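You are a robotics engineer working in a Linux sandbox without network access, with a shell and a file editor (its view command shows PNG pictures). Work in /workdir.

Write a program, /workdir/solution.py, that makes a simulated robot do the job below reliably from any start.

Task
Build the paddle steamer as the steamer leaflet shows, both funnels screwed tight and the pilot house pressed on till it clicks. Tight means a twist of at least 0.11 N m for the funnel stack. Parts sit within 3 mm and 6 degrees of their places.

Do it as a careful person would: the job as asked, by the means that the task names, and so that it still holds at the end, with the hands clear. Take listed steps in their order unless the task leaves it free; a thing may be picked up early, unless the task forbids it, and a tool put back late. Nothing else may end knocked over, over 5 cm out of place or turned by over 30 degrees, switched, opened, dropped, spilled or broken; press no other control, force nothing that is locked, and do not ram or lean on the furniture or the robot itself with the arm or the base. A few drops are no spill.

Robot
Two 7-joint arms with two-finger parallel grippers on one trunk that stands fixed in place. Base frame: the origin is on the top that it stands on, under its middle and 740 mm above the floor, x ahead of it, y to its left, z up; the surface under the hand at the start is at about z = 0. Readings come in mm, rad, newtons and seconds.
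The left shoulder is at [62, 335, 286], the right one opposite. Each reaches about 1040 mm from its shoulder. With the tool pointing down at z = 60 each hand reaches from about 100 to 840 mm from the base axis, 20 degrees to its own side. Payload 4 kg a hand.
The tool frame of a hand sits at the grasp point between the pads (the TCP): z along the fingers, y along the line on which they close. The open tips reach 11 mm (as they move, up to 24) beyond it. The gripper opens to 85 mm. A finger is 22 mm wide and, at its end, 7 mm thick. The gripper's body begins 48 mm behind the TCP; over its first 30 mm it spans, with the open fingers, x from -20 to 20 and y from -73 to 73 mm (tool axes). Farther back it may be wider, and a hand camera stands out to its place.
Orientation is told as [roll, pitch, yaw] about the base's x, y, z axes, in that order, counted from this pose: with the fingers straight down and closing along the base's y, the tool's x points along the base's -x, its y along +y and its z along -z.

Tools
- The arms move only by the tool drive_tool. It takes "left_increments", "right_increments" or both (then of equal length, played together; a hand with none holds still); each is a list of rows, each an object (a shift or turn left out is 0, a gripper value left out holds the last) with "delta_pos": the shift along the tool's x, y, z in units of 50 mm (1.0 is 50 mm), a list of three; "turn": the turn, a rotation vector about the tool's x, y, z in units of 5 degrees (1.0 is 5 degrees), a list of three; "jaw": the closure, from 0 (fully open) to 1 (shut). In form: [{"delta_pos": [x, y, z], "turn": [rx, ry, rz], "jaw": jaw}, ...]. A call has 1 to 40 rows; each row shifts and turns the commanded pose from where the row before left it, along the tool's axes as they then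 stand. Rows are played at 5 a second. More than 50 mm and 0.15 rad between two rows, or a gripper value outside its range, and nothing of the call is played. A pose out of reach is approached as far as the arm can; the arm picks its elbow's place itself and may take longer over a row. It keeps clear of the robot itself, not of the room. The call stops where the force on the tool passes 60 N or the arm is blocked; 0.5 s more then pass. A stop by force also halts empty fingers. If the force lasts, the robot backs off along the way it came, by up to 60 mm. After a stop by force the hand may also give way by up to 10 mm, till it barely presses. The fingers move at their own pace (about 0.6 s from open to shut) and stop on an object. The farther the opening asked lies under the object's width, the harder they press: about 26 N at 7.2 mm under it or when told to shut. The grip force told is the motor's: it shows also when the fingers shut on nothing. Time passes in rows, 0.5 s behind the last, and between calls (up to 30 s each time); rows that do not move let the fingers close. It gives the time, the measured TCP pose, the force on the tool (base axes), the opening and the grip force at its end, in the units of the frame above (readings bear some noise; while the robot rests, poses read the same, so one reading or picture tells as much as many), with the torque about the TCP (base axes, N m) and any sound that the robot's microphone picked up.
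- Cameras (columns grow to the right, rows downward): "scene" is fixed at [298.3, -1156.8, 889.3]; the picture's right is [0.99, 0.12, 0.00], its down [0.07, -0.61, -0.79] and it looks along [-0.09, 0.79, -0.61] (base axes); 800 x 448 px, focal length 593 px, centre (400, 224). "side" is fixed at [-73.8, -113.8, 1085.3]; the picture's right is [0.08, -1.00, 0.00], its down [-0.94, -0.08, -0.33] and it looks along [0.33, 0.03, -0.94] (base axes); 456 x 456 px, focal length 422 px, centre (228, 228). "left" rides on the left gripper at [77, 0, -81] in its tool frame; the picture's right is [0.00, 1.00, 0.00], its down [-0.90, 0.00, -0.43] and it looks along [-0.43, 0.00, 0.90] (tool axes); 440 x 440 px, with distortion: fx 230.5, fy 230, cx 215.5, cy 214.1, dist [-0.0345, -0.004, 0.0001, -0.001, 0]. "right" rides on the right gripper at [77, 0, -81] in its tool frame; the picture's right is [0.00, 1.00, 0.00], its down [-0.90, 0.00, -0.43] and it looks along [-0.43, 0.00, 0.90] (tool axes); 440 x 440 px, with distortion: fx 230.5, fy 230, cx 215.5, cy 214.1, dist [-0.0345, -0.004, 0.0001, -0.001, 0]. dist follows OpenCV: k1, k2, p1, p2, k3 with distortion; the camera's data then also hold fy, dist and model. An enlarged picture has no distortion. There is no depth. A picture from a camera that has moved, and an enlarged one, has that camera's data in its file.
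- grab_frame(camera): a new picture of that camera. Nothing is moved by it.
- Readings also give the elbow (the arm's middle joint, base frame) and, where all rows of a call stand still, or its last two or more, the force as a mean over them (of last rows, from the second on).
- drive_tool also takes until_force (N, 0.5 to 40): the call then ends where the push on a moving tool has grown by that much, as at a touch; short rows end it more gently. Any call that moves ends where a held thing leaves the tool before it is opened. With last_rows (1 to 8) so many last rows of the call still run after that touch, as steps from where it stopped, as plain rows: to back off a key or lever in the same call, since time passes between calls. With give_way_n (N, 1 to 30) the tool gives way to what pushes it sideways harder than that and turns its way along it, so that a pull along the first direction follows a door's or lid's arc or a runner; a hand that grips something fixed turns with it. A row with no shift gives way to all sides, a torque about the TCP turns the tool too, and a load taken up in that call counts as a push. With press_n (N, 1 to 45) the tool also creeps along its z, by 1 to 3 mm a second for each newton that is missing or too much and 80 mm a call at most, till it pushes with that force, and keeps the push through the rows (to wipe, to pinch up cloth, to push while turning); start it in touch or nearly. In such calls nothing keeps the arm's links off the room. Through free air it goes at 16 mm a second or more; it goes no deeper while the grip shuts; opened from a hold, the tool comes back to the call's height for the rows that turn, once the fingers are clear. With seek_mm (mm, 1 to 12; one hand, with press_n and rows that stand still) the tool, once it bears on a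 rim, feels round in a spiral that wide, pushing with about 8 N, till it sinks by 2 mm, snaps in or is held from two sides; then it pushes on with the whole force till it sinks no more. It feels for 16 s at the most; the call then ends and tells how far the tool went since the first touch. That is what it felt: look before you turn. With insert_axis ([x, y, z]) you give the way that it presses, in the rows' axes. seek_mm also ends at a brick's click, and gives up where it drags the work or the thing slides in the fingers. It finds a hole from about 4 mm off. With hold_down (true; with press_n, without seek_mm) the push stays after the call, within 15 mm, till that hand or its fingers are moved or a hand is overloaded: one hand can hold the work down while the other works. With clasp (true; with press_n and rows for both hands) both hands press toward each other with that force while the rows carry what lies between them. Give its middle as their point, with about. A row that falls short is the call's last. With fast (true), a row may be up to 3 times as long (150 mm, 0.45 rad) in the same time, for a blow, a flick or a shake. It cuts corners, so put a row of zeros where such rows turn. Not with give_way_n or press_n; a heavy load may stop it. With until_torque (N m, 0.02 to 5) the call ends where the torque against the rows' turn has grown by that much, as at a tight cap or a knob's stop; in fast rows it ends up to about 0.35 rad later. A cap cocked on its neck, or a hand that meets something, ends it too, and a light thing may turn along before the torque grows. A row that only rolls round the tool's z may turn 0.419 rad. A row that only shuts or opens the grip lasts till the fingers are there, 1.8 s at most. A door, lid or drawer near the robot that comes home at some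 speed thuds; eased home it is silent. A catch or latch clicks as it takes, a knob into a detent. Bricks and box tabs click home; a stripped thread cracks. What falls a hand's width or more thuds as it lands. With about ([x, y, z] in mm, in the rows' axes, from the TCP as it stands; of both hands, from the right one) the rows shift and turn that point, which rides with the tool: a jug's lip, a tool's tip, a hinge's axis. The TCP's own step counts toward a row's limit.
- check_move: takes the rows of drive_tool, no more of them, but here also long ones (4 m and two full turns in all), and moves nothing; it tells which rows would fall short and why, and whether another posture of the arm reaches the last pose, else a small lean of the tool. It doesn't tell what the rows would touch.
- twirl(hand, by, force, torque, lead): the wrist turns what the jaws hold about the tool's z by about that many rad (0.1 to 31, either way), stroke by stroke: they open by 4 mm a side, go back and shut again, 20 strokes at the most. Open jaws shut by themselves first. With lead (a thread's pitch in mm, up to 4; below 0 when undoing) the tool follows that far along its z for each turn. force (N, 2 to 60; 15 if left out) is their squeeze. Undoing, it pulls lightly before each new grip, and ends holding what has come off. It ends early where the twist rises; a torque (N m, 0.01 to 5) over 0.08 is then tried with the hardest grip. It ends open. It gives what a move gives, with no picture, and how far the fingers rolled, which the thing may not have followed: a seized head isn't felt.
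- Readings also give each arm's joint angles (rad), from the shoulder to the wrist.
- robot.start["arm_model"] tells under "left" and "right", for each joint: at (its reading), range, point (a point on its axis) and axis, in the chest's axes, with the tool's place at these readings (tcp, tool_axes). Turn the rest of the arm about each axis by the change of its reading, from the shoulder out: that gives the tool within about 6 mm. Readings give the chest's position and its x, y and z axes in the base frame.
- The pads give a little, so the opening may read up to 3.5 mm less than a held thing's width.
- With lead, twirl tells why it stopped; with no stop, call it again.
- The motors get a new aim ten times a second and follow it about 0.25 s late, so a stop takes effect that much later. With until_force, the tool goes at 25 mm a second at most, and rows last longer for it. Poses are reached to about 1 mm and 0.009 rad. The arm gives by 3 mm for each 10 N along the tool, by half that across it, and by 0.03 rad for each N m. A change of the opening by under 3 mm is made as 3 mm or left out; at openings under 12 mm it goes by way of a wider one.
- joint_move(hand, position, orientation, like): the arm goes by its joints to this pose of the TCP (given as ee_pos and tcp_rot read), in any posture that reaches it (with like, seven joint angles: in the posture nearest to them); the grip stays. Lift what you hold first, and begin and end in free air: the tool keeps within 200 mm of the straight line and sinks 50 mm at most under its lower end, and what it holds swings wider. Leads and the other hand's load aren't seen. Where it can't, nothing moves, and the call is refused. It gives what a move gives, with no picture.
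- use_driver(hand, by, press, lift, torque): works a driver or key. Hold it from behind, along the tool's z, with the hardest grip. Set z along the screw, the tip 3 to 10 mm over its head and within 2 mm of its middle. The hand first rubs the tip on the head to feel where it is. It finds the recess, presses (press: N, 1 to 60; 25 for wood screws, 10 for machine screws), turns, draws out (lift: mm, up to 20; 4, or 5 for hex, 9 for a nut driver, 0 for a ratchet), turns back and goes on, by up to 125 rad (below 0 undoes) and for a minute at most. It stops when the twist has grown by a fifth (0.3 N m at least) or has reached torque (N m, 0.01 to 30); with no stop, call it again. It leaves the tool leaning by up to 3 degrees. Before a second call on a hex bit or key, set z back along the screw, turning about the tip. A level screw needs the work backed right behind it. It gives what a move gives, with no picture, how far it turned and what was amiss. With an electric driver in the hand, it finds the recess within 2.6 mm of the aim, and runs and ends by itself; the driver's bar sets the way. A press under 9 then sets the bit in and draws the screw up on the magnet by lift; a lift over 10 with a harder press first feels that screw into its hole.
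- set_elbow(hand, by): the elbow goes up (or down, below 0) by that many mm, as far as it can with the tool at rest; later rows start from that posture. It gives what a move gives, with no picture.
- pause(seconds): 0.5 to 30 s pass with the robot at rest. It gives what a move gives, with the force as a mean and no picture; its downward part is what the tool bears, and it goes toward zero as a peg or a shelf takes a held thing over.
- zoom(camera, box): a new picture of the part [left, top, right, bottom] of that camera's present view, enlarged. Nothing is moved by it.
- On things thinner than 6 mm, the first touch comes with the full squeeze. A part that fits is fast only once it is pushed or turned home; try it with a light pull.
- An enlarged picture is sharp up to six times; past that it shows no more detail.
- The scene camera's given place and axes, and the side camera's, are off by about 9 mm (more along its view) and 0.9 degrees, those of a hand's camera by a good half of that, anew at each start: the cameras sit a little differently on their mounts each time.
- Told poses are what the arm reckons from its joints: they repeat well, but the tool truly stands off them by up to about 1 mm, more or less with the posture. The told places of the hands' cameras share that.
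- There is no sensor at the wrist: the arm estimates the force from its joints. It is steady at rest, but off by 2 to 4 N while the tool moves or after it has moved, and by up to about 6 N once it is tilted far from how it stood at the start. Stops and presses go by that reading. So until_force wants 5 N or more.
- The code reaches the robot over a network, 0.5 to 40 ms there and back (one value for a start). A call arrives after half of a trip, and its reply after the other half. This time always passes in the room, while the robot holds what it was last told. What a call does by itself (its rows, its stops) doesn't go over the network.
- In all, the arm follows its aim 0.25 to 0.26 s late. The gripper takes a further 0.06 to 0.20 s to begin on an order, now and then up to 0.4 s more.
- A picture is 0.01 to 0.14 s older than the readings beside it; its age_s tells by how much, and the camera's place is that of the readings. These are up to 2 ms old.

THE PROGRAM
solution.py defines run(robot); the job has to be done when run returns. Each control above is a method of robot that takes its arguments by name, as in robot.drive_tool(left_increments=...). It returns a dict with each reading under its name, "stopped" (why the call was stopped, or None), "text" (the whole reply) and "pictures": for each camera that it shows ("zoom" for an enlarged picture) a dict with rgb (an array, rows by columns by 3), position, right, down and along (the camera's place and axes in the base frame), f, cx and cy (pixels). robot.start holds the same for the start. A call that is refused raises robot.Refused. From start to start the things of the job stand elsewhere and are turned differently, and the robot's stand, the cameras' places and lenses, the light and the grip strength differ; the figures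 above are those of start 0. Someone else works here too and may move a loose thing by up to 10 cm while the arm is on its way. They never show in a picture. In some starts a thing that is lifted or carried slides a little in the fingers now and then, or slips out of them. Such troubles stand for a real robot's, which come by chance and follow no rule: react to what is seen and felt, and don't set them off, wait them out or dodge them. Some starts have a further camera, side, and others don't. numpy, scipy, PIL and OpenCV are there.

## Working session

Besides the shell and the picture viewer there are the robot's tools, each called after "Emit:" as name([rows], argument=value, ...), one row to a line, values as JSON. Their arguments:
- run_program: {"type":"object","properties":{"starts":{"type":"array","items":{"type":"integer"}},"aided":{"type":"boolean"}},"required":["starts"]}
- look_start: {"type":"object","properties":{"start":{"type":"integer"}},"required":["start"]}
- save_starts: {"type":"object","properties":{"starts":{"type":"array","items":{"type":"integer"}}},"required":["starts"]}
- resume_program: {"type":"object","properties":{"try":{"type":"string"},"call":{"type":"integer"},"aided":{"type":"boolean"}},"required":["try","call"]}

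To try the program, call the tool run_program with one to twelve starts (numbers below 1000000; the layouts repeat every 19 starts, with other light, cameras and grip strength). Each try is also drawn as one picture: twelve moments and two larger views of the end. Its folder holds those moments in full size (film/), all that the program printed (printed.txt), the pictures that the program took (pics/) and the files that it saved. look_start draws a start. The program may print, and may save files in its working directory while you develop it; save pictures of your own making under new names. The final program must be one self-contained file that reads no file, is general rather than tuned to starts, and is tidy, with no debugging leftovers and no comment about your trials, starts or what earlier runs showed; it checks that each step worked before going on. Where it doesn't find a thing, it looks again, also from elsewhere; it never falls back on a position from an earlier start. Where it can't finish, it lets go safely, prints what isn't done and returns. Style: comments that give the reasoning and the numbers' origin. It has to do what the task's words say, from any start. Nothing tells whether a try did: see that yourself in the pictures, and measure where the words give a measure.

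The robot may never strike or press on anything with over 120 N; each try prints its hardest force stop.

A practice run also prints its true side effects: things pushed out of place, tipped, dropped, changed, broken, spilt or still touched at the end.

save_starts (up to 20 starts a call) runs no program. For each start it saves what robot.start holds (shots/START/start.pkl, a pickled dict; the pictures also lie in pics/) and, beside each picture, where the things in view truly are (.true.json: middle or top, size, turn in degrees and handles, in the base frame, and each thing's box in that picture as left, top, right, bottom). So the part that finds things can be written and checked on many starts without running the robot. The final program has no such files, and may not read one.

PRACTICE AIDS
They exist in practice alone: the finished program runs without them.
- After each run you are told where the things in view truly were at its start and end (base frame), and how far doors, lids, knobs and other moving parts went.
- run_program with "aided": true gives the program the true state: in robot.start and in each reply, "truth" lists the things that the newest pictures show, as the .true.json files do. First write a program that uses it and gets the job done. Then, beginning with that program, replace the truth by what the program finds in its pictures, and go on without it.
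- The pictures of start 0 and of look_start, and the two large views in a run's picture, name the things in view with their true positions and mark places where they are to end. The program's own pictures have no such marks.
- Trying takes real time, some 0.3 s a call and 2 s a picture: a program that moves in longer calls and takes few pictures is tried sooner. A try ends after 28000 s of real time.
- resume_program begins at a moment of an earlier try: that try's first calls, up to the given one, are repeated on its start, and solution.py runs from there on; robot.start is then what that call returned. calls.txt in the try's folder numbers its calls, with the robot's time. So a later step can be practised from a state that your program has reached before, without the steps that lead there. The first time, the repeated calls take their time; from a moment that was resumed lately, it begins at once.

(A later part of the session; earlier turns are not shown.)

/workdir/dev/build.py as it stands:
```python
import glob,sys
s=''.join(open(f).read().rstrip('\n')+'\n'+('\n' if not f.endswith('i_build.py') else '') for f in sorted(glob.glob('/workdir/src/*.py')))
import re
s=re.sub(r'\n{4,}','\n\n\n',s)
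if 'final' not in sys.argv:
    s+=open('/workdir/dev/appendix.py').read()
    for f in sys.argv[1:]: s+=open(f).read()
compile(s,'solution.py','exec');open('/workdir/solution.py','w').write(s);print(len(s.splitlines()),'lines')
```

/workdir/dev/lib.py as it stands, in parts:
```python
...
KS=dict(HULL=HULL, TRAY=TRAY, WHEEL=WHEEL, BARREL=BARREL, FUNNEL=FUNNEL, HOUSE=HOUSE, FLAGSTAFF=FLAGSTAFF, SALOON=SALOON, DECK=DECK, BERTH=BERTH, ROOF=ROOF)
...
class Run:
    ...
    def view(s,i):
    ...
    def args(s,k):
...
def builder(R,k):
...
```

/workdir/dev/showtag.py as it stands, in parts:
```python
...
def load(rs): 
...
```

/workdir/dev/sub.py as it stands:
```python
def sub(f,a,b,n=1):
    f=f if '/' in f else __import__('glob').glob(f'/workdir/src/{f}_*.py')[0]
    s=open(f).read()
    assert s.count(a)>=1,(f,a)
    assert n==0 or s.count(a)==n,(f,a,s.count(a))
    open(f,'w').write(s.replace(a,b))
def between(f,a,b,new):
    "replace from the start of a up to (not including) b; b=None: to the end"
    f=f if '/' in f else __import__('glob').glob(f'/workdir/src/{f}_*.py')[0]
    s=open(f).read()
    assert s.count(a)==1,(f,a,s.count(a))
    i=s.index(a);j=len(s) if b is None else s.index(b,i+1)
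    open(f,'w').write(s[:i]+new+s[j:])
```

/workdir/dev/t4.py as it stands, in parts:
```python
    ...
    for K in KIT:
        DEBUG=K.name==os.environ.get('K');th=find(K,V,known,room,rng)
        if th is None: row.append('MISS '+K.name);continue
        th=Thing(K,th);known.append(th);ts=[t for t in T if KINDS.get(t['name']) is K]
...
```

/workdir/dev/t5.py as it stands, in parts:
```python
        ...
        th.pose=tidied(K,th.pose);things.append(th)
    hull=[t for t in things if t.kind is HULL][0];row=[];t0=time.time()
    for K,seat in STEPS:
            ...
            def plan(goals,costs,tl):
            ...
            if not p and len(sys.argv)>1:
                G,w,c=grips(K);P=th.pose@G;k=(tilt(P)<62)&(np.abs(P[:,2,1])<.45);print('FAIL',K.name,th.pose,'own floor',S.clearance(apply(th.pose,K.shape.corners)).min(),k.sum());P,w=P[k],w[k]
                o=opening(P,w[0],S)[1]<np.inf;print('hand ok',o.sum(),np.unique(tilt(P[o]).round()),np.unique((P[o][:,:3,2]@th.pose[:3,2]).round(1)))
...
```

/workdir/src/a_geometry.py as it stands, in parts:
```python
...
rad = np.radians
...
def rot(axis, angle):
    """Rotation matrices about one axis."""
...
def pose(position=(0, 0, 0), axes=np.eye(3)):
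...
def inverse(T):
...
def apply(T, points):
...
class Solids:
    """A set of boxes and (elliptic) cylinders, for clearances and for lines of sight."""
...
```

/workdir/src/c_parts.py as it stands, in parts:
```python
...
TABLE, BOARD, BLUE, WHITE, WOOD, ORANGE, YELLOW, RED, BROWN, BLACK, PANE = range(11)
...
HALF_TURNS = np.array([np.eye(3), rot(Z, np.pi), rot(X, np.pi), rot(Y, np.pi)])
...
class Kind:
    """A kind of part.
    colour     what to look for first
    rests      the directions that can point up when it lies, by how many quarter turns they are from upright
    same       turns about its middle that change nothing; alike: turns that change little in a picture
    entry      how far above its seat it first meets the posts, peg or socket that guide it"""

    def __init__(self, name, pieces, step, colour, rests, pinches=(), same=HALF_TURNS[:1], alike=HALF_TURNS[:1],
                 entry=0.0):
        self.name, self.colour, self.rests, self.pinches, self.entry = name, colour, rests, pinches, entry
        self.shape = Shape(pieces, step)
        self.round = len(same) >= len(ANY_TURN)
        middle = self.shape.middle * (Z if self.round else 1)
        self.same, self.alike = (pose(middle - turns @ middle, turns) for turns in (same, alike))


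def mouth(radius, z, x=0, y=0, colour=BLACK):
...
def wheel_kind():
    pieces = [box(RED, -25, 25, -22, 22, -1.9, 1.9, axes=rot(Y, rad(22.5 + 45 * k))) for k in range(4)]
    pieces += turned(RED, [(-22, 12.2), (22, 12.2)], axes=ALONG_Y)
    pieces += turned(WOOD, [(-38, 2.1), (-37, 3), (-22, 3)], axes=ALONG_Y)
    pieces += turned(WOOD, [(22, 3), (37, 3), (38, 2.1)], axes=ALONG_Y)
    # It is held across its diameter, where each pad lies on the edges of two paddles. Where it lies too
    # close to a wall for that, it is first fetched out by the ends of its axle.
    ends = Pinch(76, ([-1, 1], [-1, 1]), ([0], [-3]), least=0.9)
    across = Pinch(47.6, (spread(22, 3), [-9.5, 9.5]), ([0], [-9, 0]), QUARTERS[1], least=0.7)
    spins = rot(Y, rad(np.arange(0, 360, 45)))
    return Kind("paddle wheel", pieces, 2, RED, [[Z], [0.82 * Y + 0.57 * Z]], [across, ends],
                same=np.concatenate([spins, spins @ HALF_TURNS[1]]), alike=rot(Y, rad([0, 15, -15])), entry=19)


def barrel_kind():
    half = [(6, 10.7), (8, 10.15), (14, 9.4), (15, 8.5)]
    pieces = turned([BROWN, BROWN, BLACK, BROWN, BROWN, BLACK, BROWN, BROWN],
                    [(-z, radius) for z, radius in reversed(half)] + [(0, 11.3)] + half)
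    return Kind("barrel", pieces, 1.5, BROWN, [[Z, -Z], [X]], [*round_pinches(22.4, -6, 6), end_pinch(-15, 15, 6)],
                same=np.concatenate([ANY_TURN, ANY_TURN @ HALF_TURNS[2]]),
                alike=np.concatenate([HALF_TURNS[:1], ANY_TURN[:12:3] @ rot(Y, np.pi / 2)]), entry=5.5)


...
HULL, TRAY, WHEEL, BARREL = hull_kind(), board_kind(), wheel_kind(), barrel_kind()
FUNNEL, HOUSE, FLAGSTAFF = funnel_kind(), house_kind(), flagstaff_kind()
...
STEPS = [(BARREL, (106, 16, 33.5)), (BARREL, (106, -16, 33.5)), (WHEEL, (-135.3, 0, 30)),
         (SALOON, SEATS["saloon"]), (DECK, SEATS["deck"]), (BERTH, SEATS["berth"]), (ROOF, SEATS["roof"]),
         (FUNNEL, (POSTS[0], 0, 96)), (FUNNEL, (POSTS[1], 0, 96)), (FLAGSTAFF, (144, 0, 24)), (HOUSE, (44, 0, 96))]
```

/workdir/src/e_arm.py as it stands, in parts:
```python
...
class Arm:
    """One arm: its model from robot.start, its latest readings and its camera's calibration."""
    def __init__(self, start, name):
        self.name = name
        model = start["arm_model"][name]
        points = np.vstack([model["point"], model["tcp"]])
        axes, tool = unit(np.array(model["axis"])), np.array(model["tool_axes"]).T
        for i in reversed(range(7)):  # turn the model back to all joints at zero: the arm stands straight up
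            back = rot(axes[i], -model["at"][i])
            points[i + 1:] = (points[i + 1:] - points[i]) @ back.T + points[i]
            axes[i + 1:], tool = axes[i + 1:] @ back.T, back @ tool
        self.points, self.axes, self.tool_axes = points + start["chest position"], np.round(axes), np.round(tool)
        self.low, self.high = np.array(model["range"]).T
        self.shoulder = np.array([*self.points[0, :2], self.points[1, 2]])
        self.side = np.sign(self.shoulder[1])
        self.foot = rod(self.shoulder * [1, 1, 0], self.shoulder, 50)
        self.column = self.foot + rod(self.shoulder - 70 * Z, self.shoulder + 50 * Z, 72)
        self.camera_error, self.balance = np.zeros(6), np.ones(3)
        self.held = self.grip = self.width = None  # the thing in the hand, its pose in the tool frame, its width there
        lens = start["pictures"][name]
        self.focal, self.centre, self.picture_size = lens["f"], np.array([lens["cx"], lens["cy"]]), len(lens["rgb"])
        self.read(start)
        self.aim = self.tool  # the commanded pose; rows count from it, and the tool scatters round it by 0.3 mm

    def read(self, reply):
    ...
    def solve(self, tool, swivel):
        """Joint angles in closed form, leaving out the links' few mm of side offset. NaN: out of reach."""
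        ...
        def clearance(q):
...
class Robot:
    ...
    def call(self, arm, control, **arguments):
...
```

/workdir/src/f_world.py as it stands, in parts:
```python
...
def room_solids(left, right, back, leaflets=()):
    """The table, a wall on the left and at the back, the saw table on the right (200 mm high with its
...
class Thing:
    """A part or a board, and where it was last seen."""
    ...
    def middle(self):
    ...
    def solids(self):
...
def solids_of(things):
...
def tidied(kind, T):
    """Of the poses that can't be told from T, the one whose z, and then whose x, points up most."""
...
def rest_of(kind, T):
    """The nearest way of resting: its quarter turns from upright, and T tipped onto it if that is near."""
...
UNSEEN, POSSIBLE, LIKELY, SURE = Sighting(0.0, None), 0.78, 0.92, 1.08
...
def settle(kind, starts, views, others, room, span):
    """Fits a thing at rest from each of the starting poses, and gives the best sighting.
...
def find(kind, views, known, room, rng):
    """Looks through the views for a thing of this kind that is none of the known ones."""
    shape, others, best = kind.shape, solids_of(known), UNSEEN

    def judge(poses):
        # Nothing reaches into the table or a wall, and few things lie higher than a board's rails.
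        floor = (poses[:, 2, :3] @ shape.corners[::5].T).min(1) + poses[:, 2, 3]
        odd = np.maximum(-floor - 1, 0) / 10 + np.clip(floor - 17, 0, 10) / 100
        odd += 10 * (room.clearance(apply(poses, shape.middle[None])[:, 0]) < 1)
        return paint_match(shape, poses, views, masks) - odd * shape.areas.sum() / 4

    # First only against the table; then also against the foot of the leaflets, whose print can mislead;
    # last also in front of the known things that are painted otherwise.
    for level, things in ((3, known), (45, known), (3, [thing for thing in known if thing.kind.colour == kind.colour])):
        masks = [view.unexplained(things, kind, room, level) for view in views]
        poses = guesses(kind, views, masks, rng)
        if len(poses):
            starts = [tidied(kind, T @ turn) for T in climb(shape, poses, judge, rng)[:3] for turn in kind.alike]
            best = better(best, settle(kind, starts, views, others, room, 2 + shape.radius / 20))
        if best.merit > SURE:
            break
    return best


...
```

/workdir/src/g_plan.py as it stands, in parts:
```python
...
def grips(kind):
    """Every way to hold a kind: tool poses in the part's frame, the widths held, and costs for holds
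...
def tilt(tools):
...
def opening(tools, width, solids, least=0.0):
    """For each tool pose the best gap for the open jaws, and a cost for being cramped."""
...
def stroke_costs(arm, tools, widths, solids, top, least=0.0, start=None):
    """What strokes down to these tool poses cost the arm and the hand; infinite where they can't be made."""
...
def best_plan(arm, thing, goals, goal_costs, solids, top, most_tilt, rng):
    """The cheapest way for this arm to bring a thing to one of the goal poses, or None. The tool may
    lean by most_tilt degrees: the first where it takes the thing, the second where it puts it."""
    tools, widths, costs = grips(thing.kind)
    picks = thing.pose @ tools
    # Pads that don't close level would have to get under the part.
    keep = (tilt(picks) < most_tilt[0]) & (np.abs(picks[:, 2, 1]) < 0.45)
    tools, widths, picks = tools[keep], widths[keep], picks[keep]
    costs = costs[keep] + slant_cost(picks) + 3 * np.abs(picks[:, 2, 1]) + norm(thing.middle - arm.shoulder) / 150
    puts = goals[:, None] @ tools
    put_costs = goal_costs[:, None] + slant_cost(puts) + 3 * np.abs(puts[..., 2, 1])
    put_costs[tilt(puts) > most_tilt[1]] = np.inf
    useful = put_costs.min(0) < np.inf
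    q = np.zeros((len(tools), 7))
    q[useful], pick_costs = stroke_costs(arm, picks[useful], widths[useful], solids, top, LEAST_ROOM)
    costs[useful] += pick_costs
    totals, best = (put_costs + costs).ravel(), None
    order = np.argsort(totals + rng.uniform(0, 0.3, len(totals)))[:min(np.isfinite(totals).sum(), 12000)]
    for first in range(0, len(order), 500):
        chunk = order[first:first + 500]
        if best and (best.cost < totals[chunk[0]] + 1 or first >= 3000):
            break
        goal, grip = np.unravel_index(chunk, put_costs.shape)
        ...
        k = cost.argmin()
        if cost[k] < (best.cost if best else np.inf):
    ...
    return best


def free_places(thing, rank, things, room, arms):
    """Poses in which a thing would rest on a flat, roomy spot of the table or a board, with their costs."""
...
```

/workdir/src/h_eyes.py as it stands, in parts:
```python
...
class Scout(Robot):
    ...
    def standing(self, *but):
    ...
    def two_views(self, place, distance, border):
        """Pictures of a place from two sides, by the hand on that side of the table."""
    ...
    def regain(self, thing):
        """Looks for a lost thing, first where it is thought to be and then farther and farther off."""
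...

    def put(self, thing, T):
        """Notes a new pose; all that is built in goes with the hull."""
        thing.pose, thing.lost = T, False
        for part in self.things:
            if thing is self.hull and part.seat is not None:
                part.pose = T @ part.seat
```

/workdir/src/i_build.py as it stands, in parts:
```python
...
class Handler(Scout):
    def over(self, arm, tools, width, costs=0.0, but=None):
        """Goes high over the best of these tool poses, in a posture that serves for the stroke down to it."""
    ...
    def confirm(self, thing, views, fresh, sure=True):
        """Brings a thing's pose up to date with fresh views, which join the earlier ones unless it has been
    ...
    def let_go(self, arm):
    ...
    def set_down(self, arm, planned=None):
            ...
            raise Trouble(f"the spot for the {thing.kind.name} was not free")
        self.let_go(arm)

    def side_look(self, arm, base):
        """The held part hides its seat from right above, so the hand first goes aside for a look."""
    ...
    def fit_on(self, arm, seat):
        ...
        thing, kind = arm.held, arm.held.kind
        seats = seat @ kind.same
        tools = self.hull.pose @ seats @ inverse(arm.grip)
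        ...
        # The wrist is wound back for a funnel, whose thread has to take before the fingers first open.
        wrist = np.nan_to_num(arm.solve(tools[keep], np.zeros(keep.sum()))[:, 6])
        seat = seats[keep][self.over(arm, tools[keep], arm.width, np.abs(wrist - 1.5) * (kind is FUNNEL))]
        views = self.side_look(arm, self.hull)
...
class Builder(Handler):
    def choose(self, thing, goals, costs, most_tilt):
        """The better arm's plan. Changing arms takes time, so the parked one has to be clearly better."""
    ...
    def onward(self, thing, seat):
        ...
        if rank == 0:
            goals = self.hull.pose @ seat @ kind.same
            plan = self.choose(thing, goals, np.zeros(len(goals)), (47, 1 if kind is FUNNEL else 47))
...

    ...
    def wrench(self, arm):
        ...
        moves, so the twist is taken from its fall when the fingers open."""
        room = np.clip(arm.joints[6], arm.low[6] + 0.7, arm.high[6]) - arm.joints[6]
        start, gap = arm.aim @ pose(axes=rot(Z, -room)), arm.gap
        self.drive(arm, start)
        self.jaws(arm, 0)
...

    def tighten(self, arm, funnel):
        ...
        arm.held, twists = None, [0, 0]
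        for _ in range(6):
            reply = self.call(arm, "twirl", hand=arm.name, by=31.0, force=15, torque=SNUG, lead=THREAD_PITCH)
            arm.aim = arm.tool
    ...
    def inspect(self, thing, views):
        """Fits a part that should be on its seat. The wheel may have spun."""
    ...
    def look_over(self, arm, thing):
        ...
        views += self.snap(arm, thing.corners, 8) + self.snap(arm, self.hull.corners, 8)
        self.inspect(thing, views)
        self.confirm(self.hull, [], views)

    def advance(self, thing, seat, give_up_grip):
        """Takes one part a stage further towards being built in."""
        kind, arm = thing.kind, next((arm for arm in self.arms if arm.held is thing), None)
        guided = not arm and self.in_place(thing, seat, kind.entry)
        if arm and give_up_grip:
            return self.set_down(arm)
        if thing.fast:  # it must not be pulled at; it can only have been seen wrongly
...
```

```bash
cd /workdir; cat > /tmp/ed.py <<'E'
import sys;sys.path.insert(0,'dev')
from sub import *
between('h','    def put(',None,'''    def put(self, thing, T):
        """Notes a new pose; all that is on board goes with the hull."""
        for part in self.standing(thing) if thing is self.hull else ():
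            seat = inverse(thing.pose) @ part.pose if part.seat is None else part.seat
            x, y, z = apply(seat, part.kind.shape.middle[None])[0]
            if abs(x) < 160 and abs(y) < 38 and z > 24:
                part.pose = T @ seat
        thing.pose, thing.lost = T, False
''')
sub('f','''last also in front of the known things that are painted otherwise.''','''last also in front of the known things.''')
sub('f','if thing.kind.colour == kind.colour]','if thing.kind is kind]')
sub('i','''        self.inspect(thing, views)
        self.confirm(self.hull, [], views)

    def advance''','''        try:
            self.confirm(self.hull, [], views)
        except Trouble:
            self.regain(self.hull)
            views = self.two_views(thing.middle, 230, 20 + thing.kind.shape.radius)
        self.inspect(thing, views)

    def advance''')
sub('i','''        else:
            self.let_go(arm)
        return self.look_over''','''        else:
            thing.fast = kind is HOUSE and self.clicked
            self.let_go(arm)
        return self.look_over''')
sub('i','''        for _ in range(6):
            reply = self.call(arm, "twirl"''','''        for _ in range(4):
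            reply = self.call(arm, "twirl"''')
sub('dev/t4.py','''th=find(K,V,known,room,rng)
        if th is None: row.append('MISS '+K.name);continue''','''merit,th=find(K,V,known,room,rng)
        if merit<LIKELY: row.append(f'MISS {K.name} {merit:.2f}')
        if th is None: continue''')
between('dev/t5.py',"    hull=[t for t",None,'''    class Fake: start=st;Refused=KeyError
    B=Builder(Fake);B.arms=arms;B.room=room;B.things=things
    B.hull=hull=[t for t in things if t.kind is HULL][0];row=[];t0=time.time()
    for K,seat in STEPS:
        th=[t for t in things if t.kind is K and t.seat is None][0]
        for k in range(4):
            S=room+solids_of(t for t in things if t is not th)
            try: p=B.plan(th,pose(seat))
            except Trouble as e: row.append(K.name[:4]+':FAIL');th.lost=False;break
            direct=p.goal is None
            g=opening((th.pose@p.tool)[None],p.width,S)[0][0];m=(g-p.width)/2;a,b=tilt(th.pose@p.tool),tilt(p.tool) if direct else tilt(p.goal@p.tool)
            if p.cost>(8 if direct else 14) or m<5 or not direct and rest_of(K,p.goal)[0]==rest_of(K,th.pose)[0]: row.append(f"{K.name[:4]}:{p.arm.name[0]}{'' if direct else '*%d'%rest_of(K,p.goal)[0]} {p.cost:.1f} m{m:.0f} {a:.0f}")
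            if direct: break
            th.pose=tidied(K,p.goal)
        th.seat=pose(seat);th.pose=tidied(K,hull.pose@th.seat)
    print(n%19,' | '.join(row),f'{time.time()-t0:.0f}s',flush=True)
''')
E
python3 /tmp/ed.py && python3 dev/build.py; cat > dev/x1.py <<'E'
exec(open('/workdir/dev/lib.py').read())
R=Run('014_start0');b=builder(R,3);th=[t for t in b.things if t.kind is HOUSE][0];t0=time.time()
print([a.axes[6]@a.tool_axes for a in b.arms])
for k in range(3):
    p=b.plan(th,pose((44,0,96)));print(p.arm.name,p.cost,p.goal if p.goal is None else (p.goal[:3,3],p.goal[:3,2]),time.time()-t0)
    if p.goal is None: break
    th.pose=p.goal
R=Run('014_start4');rng=np.random.default_rng(0)
for k in (208,211,279,281):
    shape,T,views,span,others,prior,ground=R.args(k);t0=time.time()
    m,P=settle(BARREL,R.E[k+1]['T']@BARREL.alike[:5 if k==279 else 1],views,others,b.room if 0 else room_solids(700,-500,700),span);print(k,m,P[:3,3],P[:3,2],time.time()-t0)
for k in (269,278):
    e=R.E[k];t0=time.time();m,P=find(BARREL,[R.view(i) for i in e['views']],[Thing(KS[n],T) for n,T in e['known']],Solids(*e['room']),rng);print(k,m,P[:3,3],P[:3,2],time.time()-t0)
E
python3 dev/x1.py; (python3 dev/t5.py > /tmp/t5.txt 2>&1 &) ; timeout 500 python3 dev/t4.py 39 42 44 48 54; cat /tmp/t5.txt
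```

```text
2127 lines
[array([0., 0., 1.]), array([ 0.,  0., -1.])]
right 5.687124977038513 (array([ 420.  , -554.94,   13.05]), array([0.  , 1.  , 0.07])) 2.566690444946289
right 9.656097064491561 (array([ 420.  , -540.  ,    0.05]), array([0., 0., 1.])) 2.967672824859619
right 5.398986811111005 None 3.316196918487549
208 1.2367471138509454 [177.46 352.9   22.32] [-0.  0.  1.] 0.6426222324371338
211 1.3037267198632576 [177.08 352.85  22.36] [-0.  0.  1.] 0.841970682144165
279 1.455189923697502 [402.15 170.41  35.28] [-0.51 -0.86  0.  ] 0.558171272277832
39 L-3000 R3000 3 funnel[ 1. -4. -6.] yaw0 tilt88/91 52s
42 L-3000 R3000 3 saloon block[ 2.  5. -1.] yaw-0 tilt1/0 promenade deck[ 2.  3. -0.] yaw-1 tilt2/0 paddle wheel[3. 4. 1.] yaw-0 tilt1/0 MISS funnel 0.00 64s
44 L-3000 R3000 3 MISS flagstaff 0.00 56s
48 L-3000 R3000 3 berth block[-1. -0. -4.] yaw1 tilt3/0 board[-0.  1. -1.] yaw180 tilt0/0 MISS flagstaff 0.00 63s
54 L-3000 R3000 3 board[-0.  1.  0.] yaw180 tilt0/0 MISS flagstaff 0.87 flagstaff[-58. 736.   7.] yaw-105 tilt58/0 38s
0 salo:l 9.6 m8 45 | bert:r 8.7 m8 30 | funn:l 8.1 m8 0 8s
1 padd:l*0 9.1 m4 30 | salo:l 8.6 m8 15 | bert:l 11.0 m8 30 | funn:r*1 7.7 m8 15 | funn:l 8.5 m8 0 8s
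2 salo:l 8.7 m8 30 | funn:l 8.0 m8 0 6s
3 salo:r 10.7 m8 0 | bert:r 8.8 m8 30 | funn:r*1 6.6 m8 3 | flag:l 10.1 m8 15 8s
4 funn:l*1 6.1 m8 3 8s
5 salo:l 9.6 m8 30 | funn:r*0 7.7 m8 30 | pilo:r*1 6.5 m8 3 18s
6 salo:r 9.6 m8 15 | funn:r*1 6.4 m8 14 9s
7 barr:l 8.1 m8 30 | barr:l 8.8 m8 30 | padd:l*0 7.6 m4 16 | salo:l 8.6 m8 15 | funn:r*1 6.9 m8 21 | funn:r*0 7.8 m8 30 | funn:l 8.2 m8 0 12s
8 salo:r 8.8 m8 15 7s
9 funn:l*1 8.6 m8 3 | flag:FAIL 11s
10 padd:l 11.6 m8 45 | salo:l 8.1 m8 30 | funn:r*1 6.2 m8 19 | flag:FAIL 9s
11 padd:FAIL | bert:r 11.4 m8 45 | funn:r*1 5.9 m8 11 | funn:r*0 7.7 m8 30 16s
12 padd:l*0 6.7 m4 0 | salo:r 8.7 m8 0 | funn:r*0 7.5 m8 30 | flag:l*0 9.4 m8 15 | flag:l 9.3 m8 15 13s
13 bert:r 9.0 m8 30 | roof:r 6.7 m4 0 | funn:r*1 7.7 m8 3 8s
14 salo:r 8.4 m8 0 | bert:l 9.8 m8 15 | funn:r*1 6.7 m8 19 | funn:r*1 8.2 m8 15 10s
15 salo:l 8.7 m8 30 6s
16 funn:r*1 5.6 m8 1 8s
17 barr:r*0 15.0 m8 46 | salo:r 8.3 m8 15 | funn:r*1 6.3 m8 3 | funn:r*1 7.4 m6 2 12s
18 barr:l*1 6.7 m8 0 | padd:l*0 6.4 m4 0 | padd:r 8.9 m8 15 10sTraceback (most recent call last):
  File "/workdir/dev/x1.py", line 11, in <module>
    m,P=settle(BARREL,R.E[k+1]['T']@BARREL.alike[:5 if k==279 else 1],views,others,b.room if 0 else room_solids(700,-500,700),span);print(k,m,P[:3,3],P[:3,2],time.time()-t0)
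                                                                                                                                              ~^^^^^^
TypeError: 'NoneType' object is not subscriptable
```

```bash
cd /workdir; cat > dev/x2.py <<'E'
src=open('/workdir/dev/t5.py').read().replace("row.append(K.name[:4]+':FAIL');th.lost=False;break","th.lost=False;dbg(B,th,seat);break")
def dbg(B,th,seat):
    K=th.kind;print('FAIL',K.name,'rank',rest_of(K,th.pose)[0],th.pose[:3].round(2).tolist())
    S=B.solids(B.arms[0],th);G,w,c=grips(K);P=th.pose@G;k=(tilt(P)<62)&(np.abs(P[:,2,1])<.45);print('own floor',S.clearance(apply(th.pose,K.shape.corners)).min(),k.sum(),len(G))
    P,w=P[k],w[k];o=np.array([opening(p[None],x,S,1.5)[1][0]<np.inf for p,x in zip(P,w)]);print('hand ok',o.sum(),np.unique(w[o]),np.unique(tilt(P[o]).round()),np.unique(tilt(G[k][o]).round()))
    for a in B.arms: print(a.name,(stroke_costs(a,P[o],w[o],B.solids(a,th),B.top,1.5)[1]<np.inf).sum())
    goals,costs=free_places(th,rest_of(K,th.pose)[0],B.standing(),B.room,B.arms);print(np.unique(goals[:,:3,3].round(-1),axis=0)[::4][:8].tolist())
    p=B.choose(th,goals,costs,(62,62));print(p and (p.cost,p.goal[:3].round(2).tolist()))
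exec(src)
E
python3 dev/x2.py 47 48 49
```

```text
FAIL flagstaff rank 1 [[0.09, -0.21, -0.97, 288.8], [-0.02, -0.98, 0.21, -1.4], [-1.0, 0.0, -0.09, -0.34]]
own floor -8.848214342039682 444 4904
hand ok 0 [] [] []
left 0
right 0
[[110.0, -140.0, 10.0], [110.0, -100.0, 10.0], [130.0, -90.0, 10.0], [150.0, -90.0, 10.0], [170.0, -130.0, 10.0], [210.0, -180.0, 20.0], [210.0, -140.0, 20.0], [230.0, -130.0, 20.0]]
None
9 funn:l*1 8.6 m8 3 14s
FAIL flagstaff rank 1 [[-0.07, -0.98, -0.16, 496.02], [0.38, -0.17, 0.91, -288.46], [-0.92, 0.0, 0.39, -4.42]]
own floor -10.821338167492286 448 4904
hand ok 0 [] [] []
left 0
right 0
[[210.0, -380.0, 20.0], [210.0, -340.0, 20.0], [210.0, -270.0, 20.0], [210.0, -200.0, 20.0], [220.0, -330.0, 20.0], [220.0, -170.0, 20.0], [230.0, -250.0, 20.0], [240.0, -330.0, 20.0]]
None
10 padd:l 11.6 m8 45 | salo:l 8.1 m8 30 | funn:r*1 6.2 m8 19 11s
FAIL paddle wheel rank 0 [[0.27, 0.96, 0.01, 293.0], [-0.96, 0.27, 0.0, 444.0], [0.0, -0.01, 1.0, 24.0]]
own floor -0.06963483359777456 104 166
hand ok 55 [47.6 76. ] [ 1. 14. 15. 16. 29. 30. 31. 44. 45. 46. 59.] [ 0. 15. 30. 45. 60.]
left 15
right 9
[[140.0, 440.0, 20.0], [380.0, 440.0, 20.0]]
(np.float64(5.826219533460209), [[-0.0, 1.0, 0.0, 300.0], [-1.0, -0.0, 0.0, 440.0], [0.0, 0.0, 1.0, 23.82]])
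11 bert:r 11.4 m8 45 | funn:r*1 5.9 m8 11 | funn:r*0 8.0 m8 30 17s
```

```bash
cd /workdir; cat > dev/x2.py <<'E'
src=open('/workdir/dev/t5.py').read().replace("row.append(K.name[:4]+':FAIL');th.lost=False;break","th.lost=False;dbg(B,th,seat);sys.exit()")
def dbg(B,th,seat):
    K=th.kind;print('hull',B.hull.pose[:3].round(2).tolist(),'seat',(B.hull.pose@pose(seat))[:3,3])
    G,w,c=grips(K);P=((B.hull.pose@pose(seat)@K.same)[:,None]@G).reshape(-1,4,4);w=np.tile(w,len(K.same));k=(tilt(P)<47);P,w=P[k],w[k]
    for a in B.arms:
        S=B.solids(a,th);o=np.array([opening(p[None],x,S+a.column,1.5)[1][0]<np.inf for p,x in zip(P,w)]);print('hand ok',o.sum(),np.unique(w[o]),np.unique(tilt(P[o]).round()))
        ok=stroke_costs(a,P[o],w[o],S,B.top,1.5)[1]<np.inf;print(a.name,ok.sum(),np.unique(tilt(P[o][ok]).round()),np.unique(P[o][ok][:,:3,2].round(1),axis=0).tolist())
    goals,costs=free_places(th,0,B.standing(),B.room,B.arms);print(np.unique(goals[:,:3,3].round(-1),axis=0).tolist())
    for t in B.things: print(t.kind.name[:5],t.middle.round(),end=' ')
exec(src)
E
python3 dev/x2.py 49
```

```text
hull [[0.92, 0.39, 0.0, 244.01], [-0.39, 0.92, 0.0, -80.01], [0.0, 0.0, 1.0, -0.1]] seat [119.47 -27.14  29.9 ]
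hand ok 0 [] []
left 0 [] []
hand ok 0 [] []
right 0 [] []
[[140.0, 440.0, 20.0], [180.0, 380.0, 20.0], [220.0, 440.0, 20.0], [300.0, 440.0, 20.0], [380.0, 440.0, 20.0], [440.0, 400.0, 20.0]]
hull [244. -80.  54.] saloo [221. 138.  24.] prome [328. 239.  21.] berth [ 180. -355.   22.] roof [ 295. -326.   26.] paddl [293. 444.  24.] barre [ 348. -107.   33.] barre [ 335. -136.   33.] flags [ 225. -243.   44.] funne [ 421. -382.   18.] funne [ 254. -452.   21.] pilot [ 384. -477.   24.] 
```

```bash
cd /workdir; cat > /tmp/ed.py <<'E'
import sys;sys.path.insert(0,'dev')
from sub import *
sub('c','''    entry      how far''','''    seatings   turns that it may have on its seat
    entry      how far''')
sub('c','''        self.same, self.alike = (pose(middle - turns @ middle, turns) for turns in (same, alike))
''','''        self.same, self.alike = (pose(middle - turns @ middle, turns) for turns in (same, alike))
        self.seatings = self.same
''')
between('c','    spins = rot(Y, rad(np.arange(0, 360, 45)))','def barrel_kind','''    spins = rot(Y, rad(np.arange(0, 360, 15)))
    spins = np.concatenate([spins, spins @ HALF_TURNS[1]])
    kind = Kind("paddle wheel", pieces, 2, RED, [[Z], [0.82 * Y + 0.57 * Z]], [across, ends], same=spins[::3],
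                alike=rot(Y, rad([0, 15, -15])), entry=19)
    kind.seatings = pose(axes=spins)
    return kind


''')
sub('i','seats = seat @ kind.same','seats = seat @ kind.seatings')
sub('i','self.hull.pose @ seat @ kind.same','self.hull.pose @ seat @ kind.seatings')
sub('g','put_costs[tilt(puts) > most_tilt[1]] = np.inf','put_costs[(tilt(puts) > most_tilt[1]) | (np.abs(puts[..., 2, 1]) > 0.52)] = np.inf')
sub('e','''        self.side = np.sign(self.shoulder[1])
''','''        self.side = np.sign(self.shoulder[1])
        self.roll_sign = self.axes[6] @ self.tool_axes[:, 2]  # how the last joint turns the tool about its z
''')
sub('i','''        wrist = np.nan_to_num(arm.solve(tools[keep], np.zeros(keep.sum()))[:, 6])
        seat = seats[keep][self.over(arm, tools[keep], arm.width, np.abs(wrist - 1.5) * (kind is FUNNEL))]''','''        rolls = np.nan_to_num(arm.solve(tools[keep], np.zeros(keep.sum()))[:, 6]) * arm.roll_sign
        seat = seats[keep][self.over(arm, tools[keep], arm.width, np.abs(rolls + 1.5) * (kind is FUNNEL))]''')
sub('i','''        room = np.clip(arm.joints[6], arm.low[6] + 0.7, arm.high[6]) - arm.joints[6]
        start, gap = arm.aim @ pose(axes=rot(Z, -room)), arm.gap
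''','''        back = min(arm.high[6] - 0.7 - arm.joints[6] * arm.roll_sign, 0)
        start, gap = arm.aim @ pose(axes=rot(Z, back)), arm.gap
''')
E
python3 /tmp/ed.py && python3 dev/build.py; python3 dev/t5.py 48 49 39; python3 -c "
exec(open('/workdir/dev/lib.py').read())
st=pickle.load(open('shots/0/start.pkl','rb'))
for h in ('left','right'): a=Arm(st,h);print(a.low,a.high)"
```

```text
2133 lines
1 padd:l*0 9.1 m4 30 | salo:l 8.6 m8 15 | bert:l 11.0 m8 30 | funn:r*1 7.7 m8 15 | funn:l 8.5 m8 0 8s
10 padd:l 9.6 m8 30 | salo:l 8.1 m8 30 | funn:r*1 6.2 m8 19 | flag:FAIL 8s
11 padd:l*0 5.8 m8 16 | padd:l 9.6 m8 30 | bert:r 11.4 m8 45 | funn:r*1 5.9 m8 11 | funn:r*0 7.7 m8 30 13s
[-3.05 -2.2  -3.05  0.03 -3.05 -2.04 -3.05] [3.05 2.2  3.05 2.53 3.05 2.04 3.05]
[-3.05 -2.2  -3.05  0.03 -3.05 -2.04 -3.05] [3.05 2.2  3.05 2.53 3.05 2.04 3.05]
```

```bash
cd /workdir && ls && wc -l src/*.py && python3 dev/build.py && python3 -m py_compile solution.py && ls dev
```

```text
dev
pics
runs
shots
solution.py
src
start0
v
   162 src/a_geometry.py
   172 src/b_shape.py
   175 src/c_parts.py
   289 src/d_vision.py
   308 src/e_arm.py
   186 src/f_world.py
   130 src/g_plan.py
   200 src/h_eyes.py
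   403 src/i_build.py
  2025 total
2133 lines
appendix.py
base0.py
base1.py
build.py
cal.pkl
collect.py
ev.py
explore_lib.py
handview.py
kin.py
kin0.py
lg.sh
lib.py
list.py
m1.py
m2.pkl
m2.py
m3.pkl
m3.py
m4.py
m5.py
meas.py
meas_models.py
merits.py
mont.py
ortho.py
pix.npy
rect.py
showsurvey.py
showtag.py
sub.py
t1.py
t2.py
t3.py
t4.py
t5.py
tg.py
tr.sh
worlds.pkl
x1.py
x2.py
```

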